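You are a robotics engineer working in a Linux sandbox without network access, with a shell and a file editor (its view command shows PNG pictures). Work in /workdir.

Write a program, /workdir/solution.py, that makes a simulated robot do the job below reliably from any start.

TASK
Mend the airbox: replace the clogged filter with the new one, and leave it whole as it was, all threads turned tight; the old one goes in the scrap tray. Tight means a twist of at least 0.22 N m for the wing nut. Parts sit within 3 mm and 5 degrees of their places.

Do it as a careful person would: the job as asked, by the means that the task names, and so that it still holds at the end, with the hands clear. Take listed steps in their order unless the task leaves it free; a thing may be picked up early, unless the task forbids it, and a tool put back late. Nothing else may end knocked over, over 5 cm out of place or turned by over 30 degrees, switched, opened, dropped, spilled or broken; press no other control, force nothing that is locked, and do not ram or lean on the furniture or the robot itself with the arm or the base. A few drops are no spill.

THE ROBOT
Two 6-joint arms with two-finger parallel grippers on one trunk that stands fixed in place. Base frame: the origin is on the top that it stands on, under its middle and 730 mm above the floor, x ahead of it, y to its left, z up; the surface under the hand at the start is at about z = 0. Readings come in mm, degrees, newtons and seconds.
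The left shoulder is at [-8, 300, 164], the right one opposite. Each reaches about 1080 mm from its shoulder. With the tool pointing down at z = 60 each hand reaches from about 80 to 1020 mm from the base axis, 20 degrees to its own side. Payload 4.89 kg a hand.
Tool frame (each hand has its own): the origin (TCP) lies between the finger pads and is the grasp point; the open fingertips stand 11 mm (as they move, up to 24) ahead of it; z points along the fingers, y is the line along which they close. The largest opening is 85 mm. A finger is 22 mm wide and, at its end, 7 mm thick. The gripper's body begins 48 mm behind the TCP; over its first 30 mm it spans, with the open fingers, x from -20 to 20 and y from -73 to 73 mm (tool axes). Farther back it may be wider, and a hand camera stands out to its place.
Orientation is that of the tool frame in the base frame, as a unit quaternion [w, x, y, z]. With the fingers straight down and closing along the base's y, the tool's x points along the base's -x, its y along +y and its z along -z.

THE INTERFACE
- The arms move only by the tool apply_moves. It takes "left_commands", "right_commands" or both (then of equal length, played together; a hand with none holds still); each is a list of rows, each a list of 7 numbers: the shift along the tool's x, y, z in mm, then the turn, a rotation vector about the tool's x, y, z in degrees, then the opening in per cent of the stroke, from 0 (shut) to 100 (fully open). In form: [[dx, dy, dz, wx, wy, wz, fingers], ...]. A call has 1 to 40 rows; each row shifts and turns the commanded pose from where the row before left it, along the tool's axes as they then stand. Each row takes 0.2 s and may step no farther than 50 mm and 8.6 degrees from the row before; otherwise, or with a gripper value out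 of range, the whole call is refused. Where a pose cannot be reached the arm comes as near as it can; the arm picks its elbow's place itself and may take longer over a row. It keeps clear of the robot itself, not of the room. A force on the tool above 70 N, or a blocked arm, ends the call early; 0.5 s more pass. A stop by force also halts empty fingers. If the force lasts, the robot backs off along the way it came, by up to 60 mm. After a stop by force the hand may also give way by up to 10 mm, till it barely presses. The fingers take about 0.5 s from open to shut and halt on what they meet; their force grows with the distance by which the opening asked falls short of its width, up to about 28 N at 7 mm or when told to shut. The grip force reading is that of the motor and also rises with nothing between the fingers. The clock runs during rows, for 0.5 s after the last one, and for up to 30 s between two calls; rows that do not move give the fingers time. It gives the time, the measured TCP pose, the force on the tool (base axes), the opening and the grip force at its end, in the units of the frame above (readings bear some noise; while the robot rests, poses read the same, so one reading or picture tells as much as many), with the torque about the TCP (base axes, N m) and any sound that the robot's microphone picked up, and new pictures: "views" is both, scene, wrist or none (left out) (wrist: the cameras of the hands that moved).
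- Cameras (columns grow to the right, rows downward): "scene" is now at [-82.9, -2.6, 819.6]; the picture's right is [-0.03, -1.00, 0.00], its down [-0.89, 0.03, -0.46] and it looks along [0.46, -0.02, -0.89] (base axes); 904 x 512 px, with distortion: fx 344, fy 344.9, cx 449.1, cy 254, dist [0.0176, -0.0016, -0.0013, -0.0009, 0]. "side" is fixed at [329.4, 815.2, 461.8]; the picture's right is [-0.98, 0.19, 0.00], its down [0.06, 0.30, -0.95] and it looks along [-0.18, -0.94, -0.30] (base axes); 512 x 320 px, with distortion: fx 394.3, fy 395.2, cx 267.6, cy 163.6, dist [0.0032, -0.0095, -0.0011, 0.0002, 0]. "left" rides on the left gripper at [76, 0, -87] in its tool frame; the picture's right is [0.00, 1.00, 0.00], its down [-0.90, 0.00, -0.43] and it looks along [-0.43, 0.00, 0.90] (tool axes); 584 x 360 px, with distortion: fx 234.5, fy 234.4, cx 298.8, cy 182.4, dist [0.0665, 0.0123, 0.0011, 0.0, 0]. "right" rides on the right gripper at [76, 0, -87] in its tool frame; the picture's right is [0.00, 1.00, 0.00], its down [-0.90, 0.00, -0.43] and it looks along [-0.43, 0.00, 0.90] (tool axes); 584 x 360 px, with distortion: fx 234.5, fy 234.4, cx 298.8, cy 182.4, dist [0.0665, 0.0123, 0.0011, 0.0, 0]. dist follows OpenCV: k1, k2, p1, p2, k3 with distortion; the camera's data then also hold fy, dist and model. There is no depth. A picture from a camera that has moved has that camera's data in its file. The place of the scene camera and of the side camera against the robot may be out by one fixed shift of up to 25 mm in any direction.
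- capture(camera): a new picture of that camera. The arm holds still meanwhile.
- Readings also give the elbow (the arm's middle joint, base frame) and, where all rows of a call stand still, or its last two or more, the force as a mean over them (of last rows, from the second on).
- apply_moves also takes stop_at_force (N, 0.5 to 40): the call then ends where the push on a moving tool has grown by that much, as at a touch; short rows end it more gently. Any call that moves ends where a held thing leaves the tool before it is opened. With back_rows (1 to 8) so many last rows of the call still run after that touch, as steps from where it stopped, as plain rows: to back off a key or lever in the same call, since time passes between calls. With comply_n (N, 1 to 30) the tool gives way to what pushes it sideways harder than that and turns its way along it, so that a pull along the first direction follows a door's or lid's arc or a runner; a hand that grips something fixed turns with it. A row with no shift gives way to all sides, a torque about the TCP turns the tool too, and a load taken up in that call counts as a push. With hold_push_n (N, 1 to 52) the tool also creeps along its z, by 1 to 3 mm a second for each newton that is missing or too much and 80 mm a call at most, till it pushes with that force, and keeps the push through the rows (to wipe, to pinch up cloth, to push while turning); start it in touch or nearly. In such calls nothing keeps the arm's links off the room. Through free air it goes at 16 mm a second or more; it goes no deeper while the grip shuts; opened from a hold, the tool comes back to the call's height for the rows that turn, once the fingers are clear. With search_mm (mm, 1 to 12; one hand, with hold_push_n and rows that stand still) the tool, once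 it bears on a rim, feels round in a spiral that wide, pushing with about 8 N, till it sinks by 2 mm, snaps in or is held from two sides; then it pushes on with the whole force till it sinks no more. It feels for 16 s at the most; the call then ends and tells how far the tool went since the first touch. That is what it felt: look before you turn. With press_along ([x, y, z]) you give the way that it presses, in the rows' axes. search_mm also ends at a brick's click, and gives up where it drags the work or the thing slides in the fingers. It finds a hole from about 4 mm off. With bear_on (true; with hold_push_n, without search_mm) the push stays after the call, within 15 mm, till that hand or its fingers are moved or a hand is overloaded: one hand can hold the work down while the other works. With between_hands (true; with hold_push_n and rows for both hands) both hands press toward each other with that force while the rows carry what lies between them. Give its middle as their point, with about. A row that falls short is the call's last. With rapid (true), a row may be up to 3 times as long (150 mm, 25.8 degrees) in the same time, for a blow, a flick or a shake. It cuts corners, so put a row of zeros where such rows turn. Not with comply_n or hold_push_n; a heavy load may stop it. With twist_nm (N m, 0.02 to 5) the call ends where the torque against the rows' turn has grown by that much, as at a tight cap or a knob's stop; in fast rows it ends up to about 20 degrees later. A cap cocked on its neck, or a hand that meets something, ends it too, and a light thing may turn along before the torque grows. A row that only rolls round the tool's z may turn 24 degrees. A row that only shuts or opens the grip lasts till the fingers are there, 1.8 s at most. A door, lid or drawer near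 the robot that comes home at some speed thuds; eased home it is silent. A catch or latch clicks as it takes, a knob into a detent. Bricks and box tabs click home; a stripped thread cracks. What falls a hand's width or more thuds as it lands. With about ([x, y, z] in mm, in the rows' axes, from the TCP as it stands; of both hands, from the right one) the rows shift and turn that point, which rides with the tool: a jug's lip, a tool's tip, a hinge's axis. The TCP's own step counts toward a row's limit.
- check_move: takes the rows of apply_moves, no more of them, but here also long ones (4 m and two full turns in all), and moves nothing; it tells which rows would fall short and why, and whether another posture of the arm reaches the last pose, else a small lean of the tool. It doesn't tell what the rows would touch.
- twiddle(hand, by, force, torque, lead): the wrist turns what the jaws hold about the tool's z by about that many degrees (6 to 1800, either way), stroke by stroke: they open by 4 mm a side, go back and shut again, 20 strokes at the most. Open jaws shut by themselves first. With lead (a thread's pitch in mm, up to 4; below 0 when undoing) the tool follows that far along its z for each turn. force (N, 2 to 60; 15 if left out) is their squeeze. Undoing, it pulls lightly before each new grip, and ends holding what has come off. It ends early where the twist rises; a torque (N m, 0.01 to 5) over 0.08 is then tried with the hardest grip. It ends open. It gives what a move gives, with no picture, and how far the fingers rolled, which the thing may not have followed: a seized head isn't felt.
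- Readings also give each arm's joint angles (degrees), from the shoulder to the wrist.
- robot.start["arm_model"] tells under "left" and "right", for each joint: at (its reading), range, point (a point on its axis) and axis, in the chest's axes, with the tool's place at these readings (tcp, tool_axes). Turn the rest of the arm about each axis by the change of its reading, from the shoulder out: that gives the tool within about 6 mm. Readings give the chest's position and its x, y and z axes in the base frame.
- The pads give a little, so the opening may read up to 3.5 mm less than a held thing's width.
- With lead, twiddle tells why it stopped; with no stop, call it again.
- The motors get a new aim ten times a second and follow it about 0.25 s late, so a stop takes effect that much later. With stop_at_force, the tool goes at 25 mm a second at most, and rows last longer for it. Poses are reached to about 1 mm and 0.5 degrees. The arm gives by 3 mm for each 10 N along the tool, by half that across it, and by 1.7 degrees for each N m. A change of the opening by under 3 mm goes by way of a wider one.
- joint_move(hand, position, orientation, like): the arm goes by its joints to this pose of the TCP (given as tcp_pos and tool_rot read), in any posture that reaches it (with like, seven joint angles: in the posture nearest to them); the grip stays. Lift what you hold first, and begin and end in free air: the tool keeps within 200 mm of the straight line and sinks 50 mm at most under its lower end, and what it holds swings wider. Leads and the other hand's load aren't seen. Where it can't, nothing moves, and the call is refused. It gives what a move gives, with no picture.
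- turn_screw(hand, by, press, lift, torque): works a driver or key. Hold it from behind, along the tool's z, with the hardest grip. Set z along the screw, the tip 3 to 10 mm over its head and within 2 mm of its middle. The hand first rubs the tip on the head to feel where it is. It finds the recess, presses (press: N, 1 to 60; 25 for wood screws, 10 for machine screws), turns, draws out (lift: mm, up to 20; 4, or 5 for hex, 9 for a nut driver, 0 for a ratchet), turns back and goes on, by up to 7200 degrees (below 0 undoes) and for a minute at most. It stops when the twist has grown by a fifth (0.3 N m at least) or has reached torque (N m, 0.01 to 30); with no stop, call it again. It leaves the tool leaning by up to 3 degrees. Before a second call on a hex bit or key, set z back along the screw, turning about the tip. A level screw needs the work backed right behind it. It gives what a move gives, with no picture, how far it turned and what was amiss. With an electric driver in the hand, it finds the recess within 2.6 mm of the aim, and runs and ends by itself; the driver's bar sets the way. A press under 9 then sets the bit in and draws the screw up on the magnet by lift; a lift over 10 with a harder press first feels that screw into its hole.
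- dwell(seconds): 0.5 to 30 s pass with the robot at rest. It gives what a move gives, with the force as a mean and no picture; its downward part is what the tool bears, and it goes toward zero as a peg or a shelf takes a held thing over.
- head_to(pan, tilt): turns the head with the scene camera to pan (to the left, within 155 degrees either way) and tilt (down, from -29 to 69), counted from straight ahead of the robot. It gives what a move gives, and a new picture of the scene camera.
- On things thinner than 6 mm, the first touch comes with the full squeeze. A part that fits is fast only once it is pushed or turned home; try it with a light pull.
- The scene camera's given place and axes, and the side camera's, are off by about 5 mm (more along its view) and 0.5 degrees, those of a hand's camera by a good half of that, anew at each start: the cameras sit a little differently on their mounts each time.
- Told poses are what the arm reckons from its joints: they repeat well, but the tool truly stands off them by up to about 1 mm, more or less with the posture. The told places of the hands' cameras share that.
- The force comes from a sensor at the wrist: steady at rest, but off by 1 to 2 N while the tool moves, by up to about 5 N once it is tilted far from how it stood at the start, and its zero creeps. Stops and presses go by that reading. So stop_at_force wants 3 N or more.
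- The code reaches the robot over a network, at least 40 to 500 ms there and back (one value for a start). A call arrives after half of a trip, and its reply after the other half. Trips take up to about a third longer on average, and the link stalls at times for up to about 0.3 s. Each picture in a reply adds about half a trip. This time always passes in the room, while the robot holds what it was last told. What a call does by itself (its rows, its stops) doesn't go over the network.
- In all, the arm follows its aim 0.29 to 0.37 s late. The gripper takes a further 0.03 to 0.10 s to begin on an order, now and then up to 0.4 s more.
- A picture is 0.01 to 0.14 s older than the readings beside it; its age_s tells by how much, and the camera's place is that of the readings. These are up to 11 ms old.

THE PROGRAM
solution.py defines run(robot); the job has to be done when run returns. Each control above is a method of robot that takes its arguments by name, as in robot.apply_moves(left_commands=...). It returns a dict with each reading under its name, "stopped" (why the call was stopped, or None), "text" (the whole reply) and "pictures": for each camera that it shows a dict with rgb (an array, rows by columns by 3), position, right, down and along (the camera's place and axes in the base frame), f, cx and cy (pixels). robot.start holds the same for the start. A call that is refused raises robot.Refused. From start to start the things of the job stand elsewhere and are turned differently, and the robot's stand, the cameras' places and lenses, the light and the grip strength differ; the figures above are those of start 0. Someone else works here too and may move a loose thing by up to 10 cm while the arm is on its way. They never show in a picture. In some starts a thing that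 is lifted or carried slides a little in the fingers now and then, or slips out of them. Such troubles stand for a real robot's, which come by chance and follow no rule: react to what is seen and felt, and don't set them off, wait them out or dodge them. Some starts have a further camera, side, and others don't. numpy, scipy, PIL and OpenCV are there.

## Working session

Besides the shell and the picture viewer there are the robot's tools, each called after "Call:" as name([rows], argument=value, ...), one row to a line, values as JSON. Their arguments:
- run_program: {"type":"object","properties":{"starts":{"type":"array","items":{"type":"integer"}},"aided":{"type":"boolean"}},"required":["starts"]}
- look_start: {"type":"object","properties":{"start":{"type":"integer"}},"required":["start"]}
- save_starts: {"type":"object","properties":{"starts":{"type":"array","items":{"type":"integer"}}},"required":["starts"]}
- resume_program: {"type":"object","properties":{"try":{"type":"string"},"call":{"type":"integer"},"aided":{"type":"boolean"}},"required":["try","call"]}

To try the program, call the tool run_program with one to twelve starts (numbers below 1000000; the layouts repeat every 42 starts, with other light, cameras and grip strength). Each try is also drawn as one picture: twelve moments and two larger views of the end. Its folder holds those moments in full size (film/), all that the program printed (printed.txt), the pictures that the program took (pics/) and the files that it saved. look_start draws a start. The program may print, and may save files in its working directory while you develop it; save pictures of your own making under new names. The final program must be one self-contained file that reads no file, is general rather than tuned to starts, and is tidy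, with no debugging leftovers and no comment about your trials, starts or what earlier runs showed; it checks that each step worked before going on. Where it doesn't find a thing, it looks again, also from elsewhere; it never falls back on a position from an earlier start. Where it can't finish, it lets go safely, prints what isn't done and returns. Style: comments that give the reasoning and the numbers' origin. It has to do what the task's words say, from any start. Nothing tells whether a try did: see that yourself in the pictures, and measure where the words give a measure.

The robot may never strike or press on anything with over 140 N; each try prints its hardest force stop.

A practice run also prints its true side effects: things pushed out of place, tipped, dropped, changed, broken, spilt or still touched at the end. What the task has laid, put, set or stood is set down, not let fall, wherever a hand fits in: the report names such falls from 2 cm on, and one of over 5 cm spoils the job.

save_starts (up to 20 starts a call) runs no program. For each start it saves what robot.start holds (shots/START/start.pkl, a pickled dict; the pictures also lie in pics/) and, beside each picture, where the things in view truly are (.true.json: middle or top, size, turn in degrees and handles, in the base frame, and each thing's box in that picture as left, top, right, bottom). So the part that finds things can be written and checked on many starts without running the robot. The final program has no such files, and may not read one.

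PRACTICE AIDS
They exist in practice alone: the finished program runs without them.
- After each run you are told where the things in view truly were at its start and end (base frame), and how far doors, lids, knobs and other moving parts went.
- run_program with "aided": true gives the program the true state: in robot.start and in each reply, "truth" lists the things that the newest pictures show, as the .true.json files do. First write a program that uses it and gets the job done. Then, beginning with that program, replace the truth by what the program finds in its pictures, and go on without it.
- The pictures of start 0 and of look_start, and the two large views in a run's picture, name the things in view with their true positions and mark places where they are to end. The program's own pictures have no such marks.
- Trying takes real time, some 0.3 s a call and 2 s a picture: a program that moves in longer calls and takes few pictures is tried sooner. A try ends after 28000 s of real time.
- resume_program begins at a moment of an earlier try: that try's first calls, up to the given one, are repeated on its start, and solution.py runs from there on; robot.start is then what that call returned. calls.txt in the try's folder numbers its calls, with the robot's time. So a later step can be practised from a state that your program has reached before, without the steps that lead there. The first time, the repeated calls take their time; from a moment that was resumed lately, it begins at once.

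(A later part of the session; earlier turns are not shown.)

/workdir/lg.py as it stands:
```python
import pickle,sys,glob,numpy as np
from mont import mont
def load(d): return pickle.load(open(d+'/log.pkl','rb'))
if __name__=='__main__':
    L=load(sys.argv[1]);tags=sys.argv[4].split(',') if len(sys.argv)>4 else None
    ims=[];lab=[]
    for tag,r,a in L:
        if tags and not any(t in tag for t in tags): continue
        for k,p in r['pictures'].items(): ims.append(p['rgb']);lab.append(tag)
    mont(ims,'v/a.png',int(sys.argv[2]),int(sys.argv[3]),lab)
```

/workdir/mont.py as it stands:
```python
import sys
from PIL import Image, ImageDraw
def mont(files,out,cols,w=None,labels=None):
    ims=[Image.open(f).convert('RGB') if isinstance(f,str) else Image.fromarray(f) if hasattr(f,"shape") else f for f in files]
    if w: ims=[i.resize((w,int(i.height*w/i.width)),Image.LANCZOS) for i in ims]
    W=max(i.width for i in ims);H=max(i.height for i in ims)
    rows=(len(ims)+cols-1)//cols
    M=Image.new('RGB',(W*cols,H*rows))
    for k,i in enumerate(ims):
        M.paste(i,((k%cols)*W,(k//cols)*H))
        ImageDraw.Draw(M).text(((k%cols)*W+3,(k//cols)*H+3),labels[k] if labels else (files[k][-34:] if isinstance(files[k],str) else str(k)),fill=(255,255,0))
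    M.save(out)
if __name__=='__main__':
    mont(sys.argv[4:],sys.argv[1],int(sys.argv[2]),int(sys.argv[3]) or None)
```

```bash
cd /workdir && cat src/e_eyes.py
```

```text
# ---------------------------------------------------------------------------- seeing

TABLE_TINT = np.array([0.30, -0.17])       # ln(R/G), ln(B/G) of the table; the cameras differ by 0.07

# Each colour's range of ln(R/G), ln(B/G) and ln(brightness), all less the table's own.
RANGES = {RED: [(0.28, 2.0), (0.14, 0.6), (-3, 1)], ORANGE: [(0.4, 1.5), (-1.0, -0.16), (-3, 1)],
          YELLOW: [(-0.1, 0.25), (-1.2, -0.22), (-3, 1)], BROWN: [(0.04, 0.12), (0.05, 0.11), (-1.2, -0.2)],
          BLACK: [(-0.25, -0.06), (0.03, 0.2), (-4, -0.45)], BLUE: [(-0.8, -0.36), (0.38, 0.8), (-1.2, 0.4)],
          PAPER: [(-0.2, -0.09), (0.06, 0.14), (0.1, 1.5)], TABLE: [(-0.02, 0.02), (-0.02, 0.02), (-0.6, 0.3)],
          METAL: [(-0.25, -0.07), (0.07, 0.25), (-1.0, 1.5)]}
FRINGE = np.float32([0.03, 0.03, 0.12])    # how softly the ranges end


def sample(image, u, v):
    return cv2.remap(image, u.reshape(-1, u.shape[-1]), v.reshape(-1, v.shape[-1]),
                     cv2.INTER_LINEAR).reshape(u.shape + image.shape[2:])


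class View:
    """One picture from a hand's camera, which truly sits `offset` (tool axes) off its told place."""

    def __init__(self, picture, tool, width, offset, links):
        self.picture, self.tool, self.offset = picture, tool, offset
        self.axes = np.column_stack([picture[name] for name in ("right", "down", "along")])
        rgb = picture["rgb"].astype(np.float32)
        self.open, self.blocked = self.past_the_hand(width), self.behind(links)
        logs = np.log(cv2.GaussianBlur(rgb, (0, 0), 0.8) + 6)
        tint = np.dstack([logs[..., 0] - logs[..., 1], logs[..., 2] - logs[..., 1], logs.mean(axis=2)])
        self.tint = tint - self.table_colour(tint[self.open > 0][::7])
        self.slopes = [self.structure(rgb, blur) for blur in (1.0, 2.5)]
        self.maps = {}

    @property
    def position(self):
        return self.picture["position"] + self.tool.R @ self.offset

    def project(self, P):
        x, y, z = np.moveaxis((P - self.position).astype(np.float32) @ self.axes.astype(np.float32), -1, 0)
        z = np.maximum(z, 0.4 * np.hypot(x, y) + 1e-3)      # what is behind the camera lands far outside
        x, y = x / z, y / z
        k1, k2, p1, p2, k3 = map(float, self.picture["dist"])
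        rr = np.minimum(x * x + y * y, 2.5)
        gain = 1 + rr * (k1 + rr * (k2 + rr * k3)) + 2 * (p1 * y + p2 * x)
        return (float(self.picture["cx"]) + float(self.picture["f"]) * (x * gain + p2 * rr),
                float(self.picture["cy"]) + float(self.picture["fy"]) * (y * gain + p1 * rr))

    def past_the_hand(self, width):
        """1 where the hand does not block the view."""
        mask = np.ones(self.picture["rgb"].shape[:2], np.uint8)
        tip, inner = fingertip(width), width / 2 - 0.5
        for s in (1, -1):
            pad = product((-12, 12), (inner, inner + 9), (tip + 1, tip - 38))
            link = [*product((-14, 9), (inner + 3, inner + 24), (tip - 34,)), *product((-20, 15), (inner, 75), (-55,))]
            body = product((-30, 20), (0, 75), (-53, -80))
            for corners in (pad, link, body):
                points = self.project(self.tool.p + (np.array(list(corners)) * [1, s, 1]) @ self.tool.R.T)
                cv2.fillConvexPoly(mask, cv2.convexHull(np.column_stack(points).astype(np.int32)), 0)
        return mask.astype(np.float32)

    def behind(self, links):
        """Where the robot's links, given as balls, may block the view."""
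        mask = np.zeros(self.picture["rgb"].shape[:2], np.uint8)
        ring = np.array([level(h) for h in range(0, 360, 30)])
        for ball in links:
            ray = ball[:3] - self.position
            if ray @ self.axes[:, 2] > 0.4 * np.linalg.norm(ray):
                across = Rotation.align_vectors([ray], [UP])[0].apply(ring)
                cv2.fillConvexPoly(mask, np.column_stack(self.project(ball[:3] + ball[3] * across)).astype(np.int32), 1)
        return mask > 0

    @staticmethod
    def table_colour(tints):
        """The common colour next to the table's usual one. Coming from the red side passes the walls by."""
        colour = np.append(TABLE_TINT, 0)
        for reach in (0.05, 0.035, 0.025, 0.02, 0.02, 0.02, 0.02, 0.02):
            weights = np.exp(-0.5 * np.sum((tints[:, :2] - colour[:2]) ** 2, axis=1) / reach ** 2) + 1e-12
            colour = weights @ tints / weights.sum()
        return colour.astype(np.float32)

    @staticmethod
    def structure(rgb, blur):
        """The products of the slopes in u and v, summed over the colours."""
        smooth = blur * cv2.GaussianBlur(rgb, (0, 0), blur)
        du, dv = np.gradient(smooth, axis=1), np.gradient(smooth, axis=0)
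        return np.dstack([(du * du).sum(axis=2), (du * dv).sum(axis=2), (dv * dv).sum(axis=2)])

    def likeness(self, colour):
        low, high = np.float32(RANGES[colour]).T
        return np.exp(-0.5 * (((self.tint - np.clip(self.tint, low, high)) / FRINGE) ** 2).sum(axis=2))

    def evidence(self, colour):
        """From -1 (not this colour) to 1; 0 behind the hand."""
        if colour not in self.maps:
            like = self.likeness(colour)
            if colour == PAPER:            # the carpet is as white, but has no red drawings on it
                red = self.likeness(RED)
                near = [cv2.dilate(cv2.blur(x, (5, 5)), np.ones((81, 81), np.uint8)) for x in (like, red)]
                like = np.maximum(like, red) * near[0] * near[1]
            self.maps[colour] = np.where(self.blocked, like, 2 * like - 1) * self.open
        return self.maps[colour]

    def coverage(self, shape, p, R, count):
        """For each of many poses, how well the shape's colours are there and end with it, up to 1."""
        spots, normals, colours = shape.spots[:count], shape.normals[:count], shape.colours[:count]
        rays = np.einsum("si,sij->sj", self.position - p, R)[:, None] - spots
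        facing = np.maximum(np.einsum("sni,ni->sn", rays, normals), 0) / np.linalg.norm(rays, axis=2)
        shown = np.minimum(facing.mean(axis=1) / 0.22, 1)      # a sheet seen edge-on tells little
        if METAL in colours:               # its upright faces only mirror what it stands on
            facing = facing * np.clip(1.5 * R[:, 2] @ normals.T, 0.1, 1)
        total = np.zeros(len(p))
        # A wider patch of the same colour would also fill the shape blown up by 1.6.
        for scale, weight in ((1.0, 1.0), (1.6, -0.7)):
            u, v = self.project(p[:, None] + (shape.middle + scale * (spots - shape.middle)) @ R.transpose(0, 2, 1))
            for colour in set(colours):
                own = colours == colour
                seen = sample(self.evidence(colour), u[:, own], v[:, own])
                total += weight * (facing[:, own] * (np.maximum(seen, 0) if weight < 0 else seen)).sum(axis=1)
        return shown * total / (0.72 * facing.sum(axis=1) + 1e-6)

    def contour(self, shape, pose):
        """The shape's edges that show from here: places (own frame), normals and lengths in the picture."""
        rays = (self.position - pose.p) @ pose.R - shape.edges
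        fronts = (np.einsum("nki,ni->nk", shape.flanks, rays) > 0).sum(axis=1)
        shown = shape.ridge & (fronts == 1) | shape.crease & (fronts == 2)
        ends = shape.edges[shown] + np.multiply.outer([-0.5, 0.5], shape.spans[shown])
        u, v = self.project(pose.p + ends @ pose.R.T)
        du, dv = u[1] - u[0], v[1] - v[0]
        length = np.hypot(du, dv) + 1e-6
        return shape.edges[shown], -dv / length, du / length, length * sample(self.open, u, v).min(axis=0)

    def sharpness(self, contour, p, R, blur):
        """For poses near the contour's, the mean of ln(slope across its edges / slope along them)."""
        edges, a, b, weights = contour
        if not weights.any():
            return np.zeros(len(p))
        slopes = sample(self.slopes[blur], *self.project(p[:, None] + edges @ R.transpose(0, 2, 1)))
        across = np.einsum("snk,kn->sn", slopes, [a * a, 2 * a * b, b * b])
        along = slopes[..., 0] + slopes[..., 2] - across
        return 0.5 * np.log((across + GRAIN) / (along + GRAIN)) @ weights / (weights.sum() + 20)


GRAIN = 4.0
CAUT = 0.01


def coverage(shape, views, p, R, count=150):
    """A view that shows the thing counts in full; one that doesn't may be blocked, and counts less."""
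    scores = np.array([view.coverage(shape, p, R, count) for view in views])
    return np.where(scores > 0, scores, 0.3 * scores).sum(axis=0)


def refine(shape, views, pose, spread, rounds, fine, frame=None, caution=0.0):
    """Improve a pose by the cross-entropy method: by the colours, or if `fine` by the edges.

    `spread` tells how unsure are the shift and the turn in `frame` (base axes at the shape's
    middle if left out) and, if it goes on, the camera's offset. `caution` is what a change by
    the spread costs. Gives the pose and the change of that offset.
    """
    spread = np.pad(np.array(spread, float), (0, 9 - len(spread)))
    rng, mean, root = np.random.default_rng(0), np.zeros(9), np.diag(spread)
    pivot, axes = frame or (pose.p + pose.R @ shape.middle, np.eye(3))

    def poses(trials):
        turns = Rotation.from_rotvec(trials[:, 3:6] @ axes.T, degrees=True).as_matrix()
        return pivot + trials[:, :3] @ axes.T + turns @ (pose.p - pivot), turns @ pose.R
    for done in range(rounds):
        steps = np.vstack([np.zeros(9), rng.standard_normal((47, 9)) @ root])
        trials = mean + steps
        p, R = poses(trials)
        early = done < rounds // 3
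        score = -caution * np.sum((trials / (spread + 1e-9)) ** 2, axis=1)
        if early or not fine:
            score += coverage(shape, views, p, R)
        for view in views if fine else ():
            shifted = p - trials[:, 6:] @ view.tool.R.T
            score += view.sharpness(view.contour(shape, Pose(shifted[0], R[0])), shifted, R, int(early))
        elite = steps[np.argsort(-score)[:8]]
        mean = mean + elite.mean(axis=0)
        root = np.linalg.qr(np.vstack([math.sqrt(0.4) * root, math.sqrt(0.6 / 8) * elite]), mode="r")
    p, R = poses(mean[None])
    return Pose(p[0], R[0]), mean[6:]


def certainty(shape, views, pose):
    """Colours times edges, summed over the views: about 1 for each that shows it well."""
    total = 0.0
    for view in views:
        colours = view.coverage(shape, pose.p[None], pose.R[None], 300)[0]
        contour = view.contour(shape, pose)
        edges = view.sharpness(contour, pose.p[None], pose.R[None], 0)[0] if colours > 0 else 0.15
        total += colours * max(edges, 0.0)
    return total


def grid(middle, reach, step):
    """Points on the table within `reach`."""
    ticks = np.arange(-(reach // step), reach // step + 1) * step
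    points = np.array([(x, y, 0.0) for x, y in product(ticks, ticks) if math.hypot(x, y) <= reach])
    return points + at_height(middle, 0)


def locate(shape, views, middles, attitudes, spread, tries=6):
    """The best (certainty, pose) that starts with the shape's middle at one of these places.

    `attitudes` are (axes, height to add). The likeliest few, no two alike, are refined.
    """
    guesses = []
    for R, height in attitudes:
        p = middles + height * UP - R @ shape.middle
        for count, keep in ((30, 100), (200, 20)):
            scores = coverage(shape, views, p, np.broadcast_to(R, (len(p), 3, 3)), count)
            best = np.argsort(-scores)[:keep]
            p, scores = p[best], scores[best]
        guesses += [(score, Pose(place, R)) for score, place in zip(scores, p)]
    chosen = []
    for _, pose in sorted(guesses, key=lambda guess: -guess[0]):
        twins = [other for other in chosen
                 if np.linalg.norm(pose.p - other.p + (pose.R - other.R) @ shape.middle) < shape.size / 2]
        if len(chosen) < tries and len(twins) < tries // 2 and all(angle_between(pose.R, other.R) > 40 for other in twins):
            chosen.append(pose)
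    found = []
    for pose in chosen:
        rough, _ = refine(shape, views, pose, spread, 9, fine=False)
        pose, _ = refine(shape, views, rough, 0.7 * np.array(spread), 21, fine=True)
        found.append((certainty(shape, views, pose), pose))
    return max(found, key=lambda item: item[0])


def squared_up(pose, yaw):
    """A round part's pose with its x axis at this yaw, or if it lies, with its y axis level."""
    z = pose.R[:, 2]
    y = unit(np.cross(z, level(yaw)) if abs(z[2]) > 0.9 else np.cross(UP, z))
    return Pose(pose.p, np.column_stack([np.cross(y, z), y, z]))


class Eyes:
    """Finds the things with the hands' cameras, whose places are known far better than the others'."""

    def __init__(self, robot, arms):
        self.robot, self.arms = robot, arms
        self.offsets = {arm.side: np.zeros(3) for arm in arms}
        self.overview = []                 # the views that tell where the table is bare

    def view(self, arm, picture):
        links = [MAST] + [base_balls(each.side, posture(each.side, each.aim)) for each in self.arms]
        return View(picture, arm.pose, arm.width, self.offsets[arm.side], np.vstack(links))

    def look(self, arm):
        return self.view(arm, self.robot.capture(camera=arm.side)["pictures"][arm.side])

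    def find_standing(self, shape, yaws, z, least):
        """Where on the whole table a thing stands, by the overview; None if that is less sure than `least`."""
        step = shape.size / (4 + 6 * (len(yaws) > 4))
        spread = (step / 2, step / 2, 0, 0, 0, (yaws[-1] - yaws[0]) / len(yaws) / 2)
        attitudes = [(turn(UP, yaw), z + shape.middle[2]) for yaw in yaws]
        sure, pose = locate(shape, self.overview, grid((150, 0), 680, step), attitudes, spread)
        return pose if sure > least else None

    def find_stud(self, cover, nut, views):
        """The nut's pose, exactly, from views at opposite rolls. These also tell how the camera sits."""
        pose, _ = refine(cover.shape, views, cover.pose, (6, 6), 9, fine=False)
        for size in (2.5, 1.0):
            pose, change = refine(cover.shape, views, pose, (size, size, 0, 0, 0, 0, size, size, size), 30,
                                  fine=True, caution=0.002)
            views[0].offset += change      # all views of that camera share this array
        attitudes = [(turn(UP, yaw), nut.shape.middle[2]) for yaw in range(0, 180, 15)]
        sure, found = locate(nut.shape, views, at_height(pose.p, COVER_TOP)[None], attitudes, (1, 1, 0, 0, 0, 8), 4)
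        if sure < 0.1 * len(views) or certainty(cover.shape, views, pose) < 0.3 * len(views):
            raise Trouble("cover and wing nut are not where they seemed to be")
        return Pose(at_height(pose.p, COVER_TOP), found.R)

    def table_share(self, spots, radius):
        """How much of a disc round each spot is bare table, in the view that shows it best."""
        disc = spots[:, None] + grid((0, 0), radius, radius / 4)
        return np.max([sample(view.likeness(TABLE) * view.open, *view.project(disc)).mean(axis=1)
                       for view in self.overview], axis=0)

    def find_fallen(self, part, views, near, reach, stud):
        """A part in any attitude, on the table or on the airbox."""
        shape = part.shape
        step = shape.size / 6
        middles = grid(near, reach, step)
        if apart(near, stud) < reach:
            middles = np.vstack([middles] + [grid(stud, 40, step) + z * UP for z in np.arange(SEAT_Z, STUD_TOP + step, step)])
        attitudes = [(R, -((shape.edges - shape.middle) @ R[2]).min()) for R in part.attitudes]
        return locate(shape, views, middles, attitudes, (step / 2, step / 2, step / 2, 8, 8, 8), 10)

    def find_again(self, part, view, reach):
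        """A part that may have been pushed along the table, or turned on it, since it was last seen."""
        shape, before = part.shape, part.pose
        middle, step = before.p + before.R @ shape.middle, shape.size / 8
        turns = range(0, 360, 20) if METAL in shape.colours or tilt_of(before) > 8 else [0]
        spread = (step / 2, step / 2, 0, 0, 0, 8 * (len(turns) > 1))
        pose, _ = refine(shape, [view], before, np.multiply(spread, 0.6), 24, fine=True)
        found = [(certainty(shape, [view], pose) + 0.1, pose)]
        if reach:
            found.append(locate(shape, [view], grid(middle, reach, step),
                                [(turn(UP, yaw) @ before.R, middle[2]) for yaw in turns], spread, 4))
        return max(found, key=lambda item: item[0])

    def in_hand(self, part, view, grip):
        """How a part sits between the pads: it can slide and swivel along them, but not across."""
        tool, found = view.tool, []
        for slide in (0.0, 6.0, 14.0):
            pose = raised(compose(tool, grip), -slide)
            pose, _ = refine(part.shape, [view], pose, (1.2, 0.6, 3, 0.5, 3), 39, True, backed_off(tool, -12), CAUT)
            found.append((certainty(part.shape, [view], pose) - 0.002 * slide, compose(inverse(tool), pose)))
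        return max(found, key=lambda item: item[0])
```

```bash
cd /workdir && cat src/f_job.py
```

```text
# ---------------------------------------------------------------------------- the job

HOVER = 55.0                       # from this far back the hand looks at a part before it takes it
TIGHT = 0.42                       # N m: about twice the 0.22 asked, as the reading is good to 0.05


class Job:
    def __init__(self, robot):
        self.robot = robot
        self.arms = [Arm(robot, side) for side in MIRROR]
        self.arm = self.idle = None
        self.eyes = Eyes(robot)
        self.parts = self.nut, self.cover, self.old, self.new = new_parts()
        self.stud = self.tray = self.leaflet = None
        self.grip = None           # the held part's pose in the tool frame
        self.cover_yaw = 0.0

    def steps(self):
        return [("find the airbox and the tray", self.survey),
                ("take the wing nut off", lambda: self.bring(self.nut, self.set_aside)),
                ("take the cover off", lambda: self.bring(self.cover, self.set_aside)),
                ("put the clogged filter in the tray", lambda: self.bring(self.old, self.scrap)),
                ("fit the new filter", lambda: self.bring(self.new, self.fit)),
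                ("fit the cover", lambda: self.bring(self.cover, self.fit)),
                ("screw the wing nut on tight", lambda: self.bring(self.nut, self.screw_on))]

    # ---- the room

    def obstacles(self, *without):
        found = [balls(MAST), self.idle.as_obstacle()]
        # Which way the airbox's plate and bracket point is not needed: they get room all round.
        found += [drum(upright(self.stud), *size) for size in ((110, 8), (78, 72), (48, 84), (3, STUD_TOP))
                  if "airbox" not in without]
        found += [part.obstacle() for part in self.parts if part.pose and part not in without]
        if "tray" not in without:
            found.append(box(self.tray, TRAY_SIZE))
        if self.leaflet:
            found.append(lectern(self.leaflet))
        return found

    def on_stud(self, part):
        return apart(part.pose.p, self.stud) < 12 and part.pose.p[2] > part.seat_z - 6

    def stack(self):
        return [part for part in self.parts if part.pose and self.on_stud(part)]

    def over_stud(self, z, roll):
        return rolled_to(self.arm.side, at_height(self.stud, z), -UP, roll)

    def survey(self):
        """Both hands look back over the table, each from its own side; then one arm makes way."""
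        for arm in sorted(self.arms, key=lambda arm: abs(arm.aim.p[1])):
            others = [balls(MAST)] + [other.as_obstacle() for other in self.arms if other is not arm]
            lookout = np.array([400.0, -230.0 * MIRROR[arm.side], 480.0])
            for roll in (0.0, 165.0 * MIRROR[arm.side]):
                arm.travel(rolled_to(arm.side, lookout, -UP, roll), others)
        views = [self.eyes.look(arm) for arm in self.arms] + self.eyes.look_from_afar()
        self.stud, self.tray, self.leaflet = self.eyes.survey(views)
        self.arm, self.idle = self.arms if self.tray.p[1] > self.stud[1] else self.arms[::-1]
        for part in (self.nut, self.cover, self.old):
            part.pose = upright(self.stud, part.seat_z)
        self.new.pose = self.eyes.find(self.new, views, self.stud, 400)
        heading = posture(self.idle.side, self.idle.aim).heading
        self.idle.travel(self.idle.folded(heading), [balls(MAST), self.arm.as_obstacle()])
        self.make_way()
        views = []
        for z, roll in ((300, -90), (300, 90), (215, 90), (215, -90)):
            self.arm.travel(self.over_stud(z, roll), self.obstacles())
            views.append(self.eyes.look(self.arm))
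        self.stud, yaw = self.eyes.find_stud(views, self.stud)
        for part in (self.nut, self.cover, self.old):
            part.pose = upright(self.stud, part.seat_z, yaw)
        self.cover_yaw = yaw

    def make_way(self, part=None):
        """Turn the folded arm outward, no farther than the airbox and this part need."""
        idle, sense = self.idle, MIRROR[self.idle.side]
        start = posture(idle.side, idle.aim).heading
        airbox = [drum(upright(self.stud), 135, 330), drum(upright(self.stud), 85, 600)]

        def merit(heading):
            room = idle.clearance(idle.folded(heading), airbox, 0.0) - 4
            if part:
                room = min([room] + [m for m, *_ in self.grasps(part, [idle.as_obstacle(idle.folded(heading))])[:1]])
            return min(room, ROOM + 6) - 0.02 * abs(heading - start)
        best = max([start, *(sense * np.arange(0, -151, -15.0))], key=merit)
        if best != start:
            idle.follow([idle.folded(h) for h in np.linspace(start, best, int(abs(best - start) / 6) + 2)[1:]])

    # ---- taking and carrying

    def bring(self, part, finish):
        """Take the part and finish with it; if that goes wrong, see where it is now and begin anew."""
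        for _ in range(7):
            try:
                if part.pose is None:
                    self.search(part)
                self.take(part)
                return finish(part)
            except Trouble as trouble:
                print(f"{part.name}: {trouble}")
                self.let_go(part)
        raise Trouble(f"the {part.name} could not be handled")

    def let_go(self, part):
        """Get the hand empty and clear. What it still holds is set down, not dropped."""
        arm = self.arm
        if self.grip and arm.width > 1.5:
            try:
                self.lift(part)
                return self.set_aside(part)
            except Trouble:
                if arm.width > 1.5:
                    arm.follow(arm.line(raised(arm.aim, -arm.aim.p[2]), 2.0), stop_at_force=3.0)
        self.grip, arm.load = None, arm.load[:0]
        self.eyes.dev('slip', part, arm)
        arm.set_fingers(min(STROKE, arm.width + 22))
        if arm.aim.p[2] < 230:
            arm.follow(arm.line(backed_off(arm.aim, HOVER), 5.0), stop_at_force=8.0)
        part.pose = None

    def search(self, part):
        """Look for a lost part: under the hand first, then all round the airbox and the tray."""
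        arm, views = self.arm, []
        here = arm.aim.p
        stations = [here, *(self.stud + 170 * level(h) for h in range(0, 360, 90)), self.tray.p]
        arm.opening = STROKE
        for index, station in enumerate(stations):
            for roll in (-90.0, 90.0)[::1 if arm.roll < 0 else -1]:
                path = arm.route(rolled_to(arm.side, at_height(station, 250.0), -UP, roll), self.obstacles())
                if path is not None:
                    arm.go(path)
                    views.append(self.eyes.look(arm))
            part.pose = self.eyes.find(part, views[-4:], station, 250) if views else None
            if part.pose:
                return
        raise Trouble("it is nowhere to be seen")

    def grasps(self, part, obstacles):
        """(merit, pinch, tool pose), the best first: with room, little lean and a slack wrist."""
        arm, found = self.arm, []
        leans = (0, 12, -12, 24, -24) if tilt_of(part.pose) < 8 else (0, 12, -12, 24, -24, 32, -45, -60)
        for pinch in part.pinches:
            for yaw in pinch.yaws:
                for lean in leans:
                    tool = compose(part.pose, pinch_pose(pinch, yaw, lean))
                    joints = posture(arm.side, tool)
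                    slant = 180 - tilt_of(tool)
                    if joints and slant < 63 and abs(tool.R[2, 1]) < 0.3 + 0.4 * (part.pose.p[2] > 50):
                        cost = 0.02 * abs(joints.roll) + 0.15 * (abs(lean) + slant) + 20 * part.pinches.index(pinch)
                        found.append((cost, pinch, tool))
        ranked = []
        for cost, pinch, tool in sorted(found, key=lambda item: item[0]):
            if sum(merit > ROOM + 8 - cost for merit, *_ in ranked) >= 4:
                break
            room = min(arm.clearance(backed_off(tool, d), obstacles, pinch.width + 24) for d in (0, HOVER))
            ranked.append((min(room, ROOM + 8) - cost, pinch, tool))
        return sorted(ranked, key=lambda item: -item[0])

    def take(self, part):
        if part is self.nut and self.on_stud(part) and tilt_of(part.pose) < 10:
            return self.unscrew()
        arm = self.arm
        for _ in range(8):
            self.make_way(part)
            stack = self.stack() if self.on_stud(part) else []
            for _, pinch, tool in self.grasps(part, self.obstacles(part, *stack))[:8]:
                arm.opening = min(STROKE, pinch.width + 24)
                path = arm.route(backed_off(tool, HOVER), self.obstacles(), [tool, raised(tool, 40)])
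                if path is not None:
                    break
            else:
                raise Trouble("there is no way to it")
            arm.go(path)
            if self.has_moved(part):
                continue
            arm.settle(backed_off(tool, 32))
            if arm.feel(tool, 4.0, 5.0) or self.has_moved(part):
                arm.shift(backed_off(tool, HOVER))
                continue
            arm.settle(tool)
            self.close_on(part, pinch)
            self.lift(part)
            return self.regard(part)
        raise Trouble("it does not keep still")

    def lift(self, part):
        """Raise the held part straight up, off the stud if it is over it."""
        foot = self.held_at().p
        rise = (STUD_TOP + 22 if apart(foot, self.stud) < part.radius + 10 else 40) - foot[2]
        if self.arm.feel(raised(self.arm.aim, max(rise, 15.0)), 5.0, 8.0):
            raise Trouble("it is caught")

    def has_moved(self, part):
        """Look whether the part is where the hand is aiming."""
        before = part.pose
        part.pose = self.eyes.find(part, [self.eyes.look(self.arm)], before.p, 130, before)
        if part.pose is None:
            raise Trouble("it is no longer there")
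        moved = np.linalg.norm(part.pose.p - before.p) > 2.0 or angle_between(before.R, part.pose.R) > 6
        if moved: print('MOVED', part.name, np.round(before.p), np.round(part.pose.p))
        return moved

    def close_on(self, part, pinch):
        arm = self.arm
        arm.set_fingers(0.0)
        if abs(arm.width - pinch.width) > 4.0:
            raise Trouble(f"the fingers shut to {arm.width} mm instead of {pinch.width}")
        self.hold(part, compose(inverse(arm.aim), part.pose))
        part.pose = None

    def hold(self, part, grip):
        self.grip, self.arm.load = grip, carried(grip, part.outline())

    def regard(self, part):
        """See how the part sits in the fingers: it may slide at any time."""
        if self.arm.width < 1.5:
            raise Slipped("it is gone from the fingers")
        self.hold(part, self.eyes.in_hand(part, self.arm, self.grip))

    def tool_for(self, place):
        """The tool pose that has the held part at this place."""
        return compose(place, inverse(self.grip))

    def held_at(self):
        return compose(self.arm.pose, self.grip)

    def headings(self, xy, heights, obstacles, wanted=None):
        """(merit, yaw) for standing the held part at xy, the best first."""
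        ranked = []
        for yaw in np.arange(0, 360, 30) + (wanted or 0):
            tools = [self.tool_for(upright(xy, z, yaw)) for z in heights]
            room = min(self.arm.clearance(tool, obstacles, self.arm.width + 22) for tool in tools)
            if room > -ROOM:
                turning = abs(posture(self.arm.side, tools[0]).roll - self.arm.roll)
                ranked.append((min(room, ROOM + 8) - 0.02 * turning + 10 * (yaw == wanted), yaw))
        return sorted(ranked, reverse=True)

    def carry(self, place):
        """Carry the held part there. Only next to the airbox does it go high: it could drop."""
        arm, here = self.arm, self.held_at()
        low, high = sorted((here.p, place.p), key=lambda p: p[2])
        if high[2] - low[2] > 100 and apart(high, low) > 200:
            way = unit(at_height(low - high, 0))
            path = arm.route(self.tool_for(Pose(at_height(high + 140 * way, low[2] + 12), here.R)), self.obstacles())
            arm.go(path or [])
        arm.travel(self.tool_for(place), self.obstacles())

    # ---- putting down

    def stand(self, part, place, over):
        """Set the held part down at `place`, coming from `over` mm above."""
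        arm = self.arm
        self.carry(raised(place, over))
        self.regard(part)
        arm.shift(self.tool_for(raised(place, 18.0)))
        if not arm.feel(self.tool_for(raised(place, -8.0)), 1.0):
            raise Trouble("nothing is under it")
        self.release(part, Pose(at_height(self.held_at().p, place.p[2]), place.R))

    def release(self, part, pose):
        arm = self.arm
        arm.set_fingers(min(STROKE, arm.width + 22))
        self.grip, arm.load, part.pose = None, arm.load[:0], pose
        arm.shift(backed_off(arm.aim, HOVER))

    def can_stand(self, place, over):
        """Whether the arm gets the held part to this place, by way of a point above it."""
        return self.arm.route(self.tool_for(raised(place, over)), self.obstacles(),
                              [self.tool_for(raised(place, -10.0))]) is not None

    def set_aside(self, part):
        """Stand it on free table, near the airbox and well apart from everything."""
        spots = np.array([at_height(self.stud, 0) + r * level(h)
                          for r in range(150, 311, 20) for h in range(0, 360, 10)])
        spots = spots[spots[:, 0] > 90]        # behind the shoulders the cameras have seen little
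        obstacles = self.obstacles() + [drum(upright(SHOULDER[side]), 170, 200) for side in MIRROR]
        free = np.min([obstacle(spots + 10 * UP) for obstacle in obstacles], axis=0) - part.radius
        merit = np.minimum(free, 60) - 0.1 * np.linalg.norm(spots - at_height(self.stud, 0), axis=1)
        merit += 100 * self.eyes.table_share(spots, part.radius + 45)
        if part is self.nut:                   # the best place is kept for the cover
            merit -= 50 * (np.linalg.norm(spots - spots[merit.argmax()], axis=1) < 130)
        for spot in spots[np.argsort(-merit)[:60]]:
            for room, yaw in self.headings(spot, (0, 45), self.obstacles("airbox"))[:1]:
                if room > ROOM and self.can_stand(upright(spot, 0.0, yaw), 35.0):
                    return self.stand(part, upright(spot, 0.0, yaw), 35.0)
        raise Trouble("there is no free place for it")

    def scrap(self, part):
        """Stand it in the tray, a little off the middle if that gives the arm more room."""
        spots = [self.tray.p] + [self.tray.p + 24 * level(h) for h in range(0, 360, 45)]
        options = [(merit - 0.1 * apart(spot, self.tray.p), upright(spot, TRAY_FLOOR, yaw)) for spot in spots
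                   for merit, yaw in self.headings(spot, (TRAY_FLOOR, 50), self.obstacles("tray"))[:2]]
        for _, place in sorted(options, key=lambda option: -option[0]):
            if self.can_stand(place, 44.0):
                return self.stand(part, place, 44.0)
        raise Trouble("the tray is out of reach")

    # ---- the stud

    def fit(self, part):
        """Lower filter or cover over the stud, whose tip has to find a hole with 1 mm of play."""
        arm, meets = self.arm, STUD_TOP - part.roof
        options = self.headings(self.stud, (part.seat_z, STUD_TOP + 22), self.obstacles("airbox", *self.stack()),
                                self.cover_yaw if part is self.cover else None)
        for _, yaw in options:
            if self.can_stand(upright(self.stud, part.seat_z, yaw), STUD_TOP + 22 - part.seat_z):
                break
        else:
            raise Trouble("it cannot be brought over the stud as it is held")

        def at(z):
            return upright(self.stud, z, yaw)
        self.carry(at(STUD_TOP + 22))
        self.regard(part)
        arm.settle(self.tool_for(at(STUD_TOP + 15)))
        arm.feel(self.tool_for(at(meets + 12)), 4.0, 4.0)
        for _ in range(3):
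            self.regard(part)
            arm.settle(self.tool_for(at(meets + 8)))
            if arm.feel(self.tool_for(at(meets - 5)), 0.5):
                arm.follow([], rest=10, hold_push_n=4, search_mm=4, press_along=(-UP @ arm.aim.R).tolist())
                print('SEARCH', part.name, self.held_at().p - at(part.seat_z).p)
            else:
                arm.feel(self.tool_for(at(part.seat_z - 8)), 1.2)
            self.regard(part)
            if self.held_at().p[2] < part.seat_z + 5:
                break
        else:
            raise Trouble("it does not go down on the stud")
        self.release(part, at(part.seat_z))
        if self.has_moved(part):
            raise Trouble("it is not on its seat")

    def half_turn(self, sense, z):
        """Swing the open fingers back round the nut and shut them on its hub. 1 is to undo."""
        arm = self.arm
        arm.set_fingers(47.0)      # the wings need 38 mm
        arm.spin(-90 * sense - arm.roll)
        arm.settle(self.over_stud(z, -90 * sense))
        arm.set_fingers(0.0)

    def is_on_thread(self):
        """Pull 2.5 mm, which is some 5 N if the nut holds; a free nut comes along."""
        arm, before = self.arm, self.arm.pose.p[2]
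        arm.shift(raised(arm.aim, 2.5), rest=3)
        held = arm.pose.p[2] - before < 0.9
        if held:
            arm.shift(raised(arm.aim, -2.0))
        return held

    def unscrew(self):
        """Undo the nut in half turns and lift it off. The hand's turning also shows the stud's axis."""
        arm, nut = self.arm, self.nut
        hub = nut.pinches[0]
        z = nut.pose.p[2] + pinch_pose(hub, 0, 0).p[2]
        roll = posture(arm.side, compose(nut.pose, pinch_pose(hub, 0, 0))).roll
        roll = wrap(roll + 80, 180) - 80
        arm.opening = 47.0
        arm.travel(self.over_stud(z + 30, roll), self.obstacles())
        arm.settle(self.over_stud(z + 25, roll))
        if arm.feel(self.over_stud(z, roll), 4.0, 5.0):
            raise Trouble("the fingers met something on their way down")
        arm.settle(self.over_stud(z, roll))
        arm.set_fingers(0.0)
        middles = []
        for stroke in range(16):
            if abs(arm.width - hub.width) > 2.5:
                raise Trouble(f"the fingers shut to {arm.width} mm instead of {hub.width}")
            start = arm.pose.p
            arm.spin(90 - arm.roll, rest=3)
            if stroke:
                middles.append((start + arm.pose.p) / 2)
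                self.stud = np.mean(middles[-5:], axis=0)
            if not self.is_on_thread():
                arm.spin(75, rise=1.5)         # the thread's last turn still hooks it till then
                if not arm.feel(raised(arm.aim, 10), 1.0, 4.0):
                    break
                arm.spin(-75)
            z = min(z + 0.5, STUD_TOP + 26)
            self.half_turn(1, z)
        else:
            raise Trouble("it does not come off")
        for part in self.stack():
            part.pose = Pose(at_height(self.stud, part.pose.p[2]), part.pose.R)
        self.hold(nut, inverse(pinch_pose(hub, 0, 0)))
        nut.pose = None
        self.regard(nut)
        arm.shift(raised(arm.aim, 16))

    def screw_on(self, nut):
        arm = self.arm
        hub = nut.pinches[0]
        reach = pinch_pose(hub, 0, 0).p[2]
        if tilt_of(compose(pinch_pose(hub, 0, 0), self.grip)) > 8 or abs(arm.width - hub.width) > 2.5:
            self.set_aside(nut)
            raise Trouble("it needs a better grip")
        roll = 90.0
        self.carry(compose(self.over_stud(STUD_TOP + reach + 28, roll), self.grip))
        for _ in range(3):
            arm.spin(roll - arm.roll)
            self.regard(nut)
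            over = self.over_stud(STUD_TOP, roll)
            touch = Pose(over.p - over.R @ self.grip.p, over.R)
            arm.settle(raised(touch, 7))
            if not arm.feel(raised(touch, -6), 0.3):
                raise Trouble("it missed the stud")
            arm.shift(raised(arm.aim, -0.7))   # 2 N, to keep it on the thread's start
            arm.spin(-180, rest=3)
            if self.is_on_thread():
                break
            print('NOT ENGAGED')
            arm.shift(raised(arm.aim, 6))
        else:
            raise Trouble("it does not take the thread")
        self.grip, arm.load = None, arm.load[:0]
        for stroke in range(15):
            self.half_turn(-1, max(STUD_TOP - 0.5 * stroke - 1, COVER_TOP) + reach)
            slack = arm.twist
            if abs(arm.width - hub.width) > 2.5:
                raise Trouble(f"the fingers shut to {arm.width} mm instead of {hub.width}")
            if not arm.spin(-180, step=15, twist_nm=0.12):
                break
        while arm.twist - slack < TIGHT and arm.roll > 6 - ROLL_LIMIT:
            arm.spin(-5, rest=3)
        print('tight', stroke, arm.twist - slack, arm.roll)
        arm.set_fingers(47.0)
        arm.shift(raised(arm.aim, 100))
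        nut.pose = upright(self.stud, nut.seat_z)


def run(robot):
    job = Job(robot)
    steps = job.steps()
    for index, (_, step) in enumerate(steps):
        try:
            step()
        except (Trouble, robot.Refused) as trouble:
            print(f"Stopped: {trouble}. Not done: " + "; ".join(name for name, _ in steps[index:]))
            return
    print("The airbox is mended.")
```

```bash
cd /workdir; echo ------; cat vt.py; echo ------; cat t17.py; echo -----; cat t18.py
```

```text
------
import glob,numpy as np,cv2,pickle,time,sys
src=''.join(open(p).read() for p in sorted(glob.glob('src/[a-e]*_*.py')))
exec(compile(src,'all','exec'))
from lg import load
from mont import mont
np.set_printoptions(precision=2,suppress=True,linewidth=200)
TN={'wing nut':'wing nut','cover':'airbox cover','clogged filter':'clogged filter','new filter':'new filter'}
def view_of(e,offset=None,other=None):
    tag,r,a=e
    links=[MAST]+[base_balls(x['side'],posture(x['side'],Pose(x['p'],x['R']))) for x in (a,other) if x]
    return View(r['pictures'][a['side']],Pose(a['p'],a['R']),a['w'],np.zeros(3) if offset is None else offset,a.get('links',np.vstack(links)))
def survey_views(L):
    st={e[2]['side']:e[2] for e in L[:2]};V=[]
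    for e in L:
        st[e[2]['side']]=e[2];V.append(view_of(e,None,[x for k,x in st.items() if k!=e[2]['side']][0]))
    return V
def truth_of(e,name):
    for t in e[1]['truth']:
        if t['name']==TN.get(name,name) and ('centre' in t or name=='scrap tray'): return t
def tpose(t):
    if 'top' in t: return upright(t['top'],0,t['yaw'])
    return upright(t['centre'],t['centre'][2]-t['size'][2]/2,t['yaw'])
def draw(v,shape,pose,zoom=3,pad=1.3,col=(0,255,0),size=None):
    im=np.clip(255*(v.picture['rgb']/255.)**.7,0,255).astype('u1')
    mid=pose.p+pose.R@shape.middle;u0,v0=v.project(mid[None]);h=size or max(12,shape.size*.5*pad*1.3*234/max(((mid-v.position)@v.axes[:,2]),30));z=160/h*zoom/3
    M=np.float32([[z,0,-(u0[0]-h)*z],[0,z,-(v0[0]-h)*z]]);n=int(2*h*z)
    out=cv2.warpAffine(im,M,(n,n),flags=cv2.INTER_CUBIC)
    E,a,b,w=v.contour(shape,pose);u,t=v.project(pose.p+E@pose.R.T)
    for x,y,k in zip(u,t,w):
        if k>0: cv2.circle(out,(int(round((x-u0[0]+h)*z*4)),int(round((y-v0[0]+h)*z*4))),3,col,-1,cv2.LINE_AA,2)
    return out
SH={'cover':cover_shape(),'new filter':filter_shape(ORANGE,YELLOW),'clogged filter':filter_shape(BROWN,BLACK),'scrap tray':tray_shape(),'leaflet':leaflet_shape(),'wing nut':nut_shape()}
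PARTS={p.name:p for p in new_parts()};EY=Eyes(None,[])
------
from vt import *
import vt
OFF=pickle.load(open('v/off.pkl','rb'));R=[]
for a in sys.argv[1:]: k,x=a.split('=');setattr(vt,k,float(x))
for d in sorted(glob.glob('runs/029*')):
    L=load(d);out=[];g=None
    for i,e in enumerate(L):
        if e[0].startswith('has_moved'): g=None
        if e[0] in('hand cover','hand new filter','hand clogged filter'):
            n=e[0][5:];part=PARTS[n];v=view_of(e,OFF[d]);t=truth_of(e,n)
            if not t: continue
            tool=v.tool;lean=180-tilt_of(tool);g0=inverse(pinch_pose(part.pinches[0],0,round(lean/12)*12*np.sign(tool.R[2,0])))
            c,G=EY.in_hand(part,v,g or g0);P=compose(tool,G);err=(P.p+P.R@part.shape.middle-t['centre'])@tool.R
            dlt=G.p+G.R[:,2]*part.height-(g.p+g.R[:,2]*part.height) if g else np.full(3,np.nan);g=G
            R.append((n,c,*err,tilt_of(P)-t['tilt'],*dlt))
            if abs(err).max()>2.2 or abs(R[-1][5])>2.5 or c<.5: print(d[-7:],i,n[:5],f"c{c:.2f}",'err',np.round(err,1),f"tilt {tilt_of(P):.1f} {t['tilt']} lean {lean:.0f}",np.round(G.p-g0.p,1))
for n in('cover','clogg','new'):
    A=np.array([r[1:] for r in R if r[0].startswith(n)]);print(n,len(A),A[:,:5].mean(0).round(2),A[:,:5].std(0).round(2),'step',np.nanmedian(abs(A[:,5:]),0))
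-----
from vt import *
OFF=pickle.load(open('v/off.pkl','rb'));ims=[]
for d,i in (('runs/029_start18',23),('runs/029_start20',30),('runs/029_start19',17)):
    e=load(d)[i];n=e[0][5:];part=PARTS[n];v=view_of(e,OFF[d]);g=inverse(pinch_pose(part.pinches[0],0,0))
    c,G=EY.in_hand(part,v,g);P=compose(v.tool,G);ims.append(draw(v,part.shape,P,6,1.0,size=75))
    T=tpose(truth_of(e,n));T,_=refine(part.shape,[v],T,(1,1,0,0,0,0),24,True);ims.append(draw(v,part.shape,T,6,1.0,size=75))
    print(c,certainty(part.shape,[v],T),[v.sharpness(v.contour(part.shape,X),X.p[None],X.R[None],0) for X in (P,T)])
mont(ims[::2]+ims[1::2],'v/a.png',3,640)
```

```bash
cd /workdir && cat truth_eyes.py; echo -----; cat lg.py; echo ----; cat build.py; ls runs | tail -50; cat t10.py
```

```text
import pickle,builtins
np.set_printoptions(precision=1,suppress=True,linewidth=200)
OUT=open('out.txt','w')
def print(*a):
    builtins.print(*a,file=OUT,flush=True)
    if not str(a[0]).startswith('  '): builtins.print(*a)
TN={'wing nut':'wing nut','cover':'airbox cover','clogged filter':'clogged filter','new filter':'new filter'}
class Eyes:
    def __init__(s,robot): s.robot=robot;s.log=[('start',robot.start,None)];s.tag='look';globals()['EYES']=s
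    def snap(s,cam,arm,tag):
        r=s.robot.capture(camera=cam)
        s.log.append((tag,r,arm and dict(side=arm.side,p=arm.pose.p,R=arm.pose.R,w=arm.width,t=arm.reply['t'])));return r
    def look(s,arm):
        import sys
        return s.snap(arm.side,arm,sys._getframe(1).f_code.co_name if sys._getframe(1).f_code.co_name[0]!='<' else 'survey')
    def look_from_afar(s): return [s.snap(c,None,'survey') for c in ('scene','side') if c in s.robot.start['pictures']]
    def get(s,views,name):
        for v in views[::-1]:
            for t in v['truth']:
                if t['name']==name and 'centre' in t or t['name']==name=='scrap tray' and 'top' in t: return t
    def survey(s,views):
        c,t,l=[s.get(views,n) for n in ('airbox cover','scrap tray','leaflet')]
        s.table=(-70,630,-700,500) if c['centre'][1]<-50 else (-420,380,-520,680) if c['centre'][1]>50 else (-130,590,-590,590)
        return np.array(c['centre']),upright(t.get('top') or t['centre'],0,t['yaw']),l and upright(l['centre'],0,l['yaw'])
    def find_stud(s,views,stud): return stud,s.get(views,'wing nut')['yaw']
    def table_share(s,P,r):
        a,b,c,d=s.table;return np.clip(np.min([P[:,0]-a,b-P[:,0],P[:,1]-c,d-P[:,1]],axis=0)/r,-1,1)
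    def find(s,part,views,near,reach,before=None):
        t=s.get(views,TN[part.name])
        if not t: print('UNSEEN',part.name);return None
        if t['tilt']>4:
            print('TILTED',t)
            if t['tilt']>12:
                import sys
                j=sys._getframe(1).f_locals['self'];a=j.arm;a.opening=85
                for z in (110,):
                    for roll in (-135,-45,45,135):
                        path=a.route(rolled_to(a.side,at_height(t['centre'],t['centre'][2]+z),-UP,roll),j.obstacles())
                        if path: a.follow(path);s.snap(a.side,a,'tilted '+part.name)
                raise SystemExit
        s.log[-1]=(s.log[-1][0]+' '+part.name,)+s.log[-1][1:]
        if before is None: print('FOUND',part.name,t['centre'],t['tilt'])
        return upright(t['centre'],t['foot_top_z'][0],t['yaw'] if part.name=='wing nut' or not before else heading_of(before.R[:,0]))
    def in_hand(s,part,arm,grip):
        r=s.snap(arm.side,arm,'hand '+part.name);t=s.get([r],TN[part.name])
        if not t: print('UNSEEN in hand',part.name);return grip
        c=(np.array(t['centre'])-arm.pose.p)@arm.pose.R;d=c-(grip.p+grip.R[:,2]*part.height/2)
        print('  hand',part.name,arm.reply['t'],arm.pose.p,d,t['tilt'],arm.width)
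        if np.abs(d).max()>1.9 or t['tilt']>5: print('SLID',part.name,arm.reply['t'],d,'tilt',t['tilt'],'w',arm.width);return Pose(grip.p+d,grip.R)
        return grip
    def dev(s,tag,part,arm):
        r=s.snap(arm.side,arm,tag+' '+part.name);print('AT',arm.pose.p,round(heading_of(arm.pose.R[:,0])))
run_job=run
def run(robot):
    try: run_job(robot)
    except SystemExit: pass
    finally: pickle.dump(EYES.log,open('log.pkl','wb'))
-----
import pickle,sys,glob,numpy as np
from mont import mont
def load(d): return pickle.load(open(d+'/log.pkl','rb'))
if __name__=='__main__':
    L=load(sys.argv[1]);tags=sys.argv[4].split(',') if len(sys.argv)>4 else None
    ims=[];lab=[]
    for tag,r,a in L:
        if tags and not any(t in tag for t in tags): continue
        for k,p in r['pictures'].items(): ims.append(p['rgb']);lab.append(tag)
    mont(ims,'v/a.png',int(sys.argv[2]),int(sys.argv[3]),lab)
----
import sys,glob
parts=sorted(glob.glob('src/[a-y]*_*.py'))
s=''.join(open(p).read() for p in parts)
for extra in sys.argv[1:]: s+='\n\n'+open(extra).read()
open('solution.py','w').write(s)
024_start1
024_start16
024_start23
024_start26
024_start3
024_start37
024_start38
024_start5
024_start6
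024_start7
024_start8
025_start1
025_start23
025_start6
026_start1
026_start23
026_start3
026_start38
027_start1
028_start1
028_start23
028_start3
028_start38
029_start10
029_start11
029_start13
029_start14
029_start15
029_start16
029_start18
029_start19
029_start20
029_start6
029_start8
029_start9
030_start0
030_start17
030_start3
031_start11
031_start16
031_start18
031_start21
031_start23
031_start27
031_start28
031_start37
031_start38
031_start39
031_start4
031_start6
from vt import *
ims=[]
for d in sorted(glob.glob('runs/03[01]*')):
    L=load(d);T=pickle.load(open(d+'/T.pkl','rb'));t0=time.time();V=survey_views(L);out=[]
    s=SH['cover'];c,P=locate(s,V,grid((200,0),600,20),[(np.eye(3),SEAT_Z+43)],(8,8));out.append(f"cover {c:.2f} {(P.p-T['airbox cover']['centre'])[:2]}")
    s=SH['scrap tray'];c,P=locate(s,V,grid((200,0),700,30),[(turn(UP,a),17) for a in (0,45,90,135)],(10,10,0,0,0,12));t=tpose(T['scrap tray']);out.append(f"tray {c:.2f} {(P.p-t.p)[:2]} {wrap(heading_of(P.R[:,0])-T['scrap tray']['yaw'],180):.0f}")
    s=SH['new filter'];c,P=locate(s,V,grid(T['airbox cover']['centre'],450,14),[(np.eye(3),33)],(6,6));out.append(f"filter {c:.2f} {(P.p-T['new filter']['centre'])[:2]}")
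    t1=time.time()
    s=SH['leaflet'];c,P=locate(s,V,grid((100,0),700,40),[(turn(UP,a),132.5) for a in range(0,360,20)],(20,20,0,0,0,7));t=T.get('leaflet') or pickle.load(open(f"shots/{d.split('start')[1]}/start.pkl",'rb')) and None
    out.append(f"leaflet {c:.2f} {P.p[:2]-(t['centre'][:2] if t else 0)} {wrap(heading_of(P.R[:,0])-(t['yaw'] if t else 0)):.0f}")
    print(d[-7:],*out,f"{t1-t0:.1f} {time.time()-t1:.1f}",sep=' | ')
```

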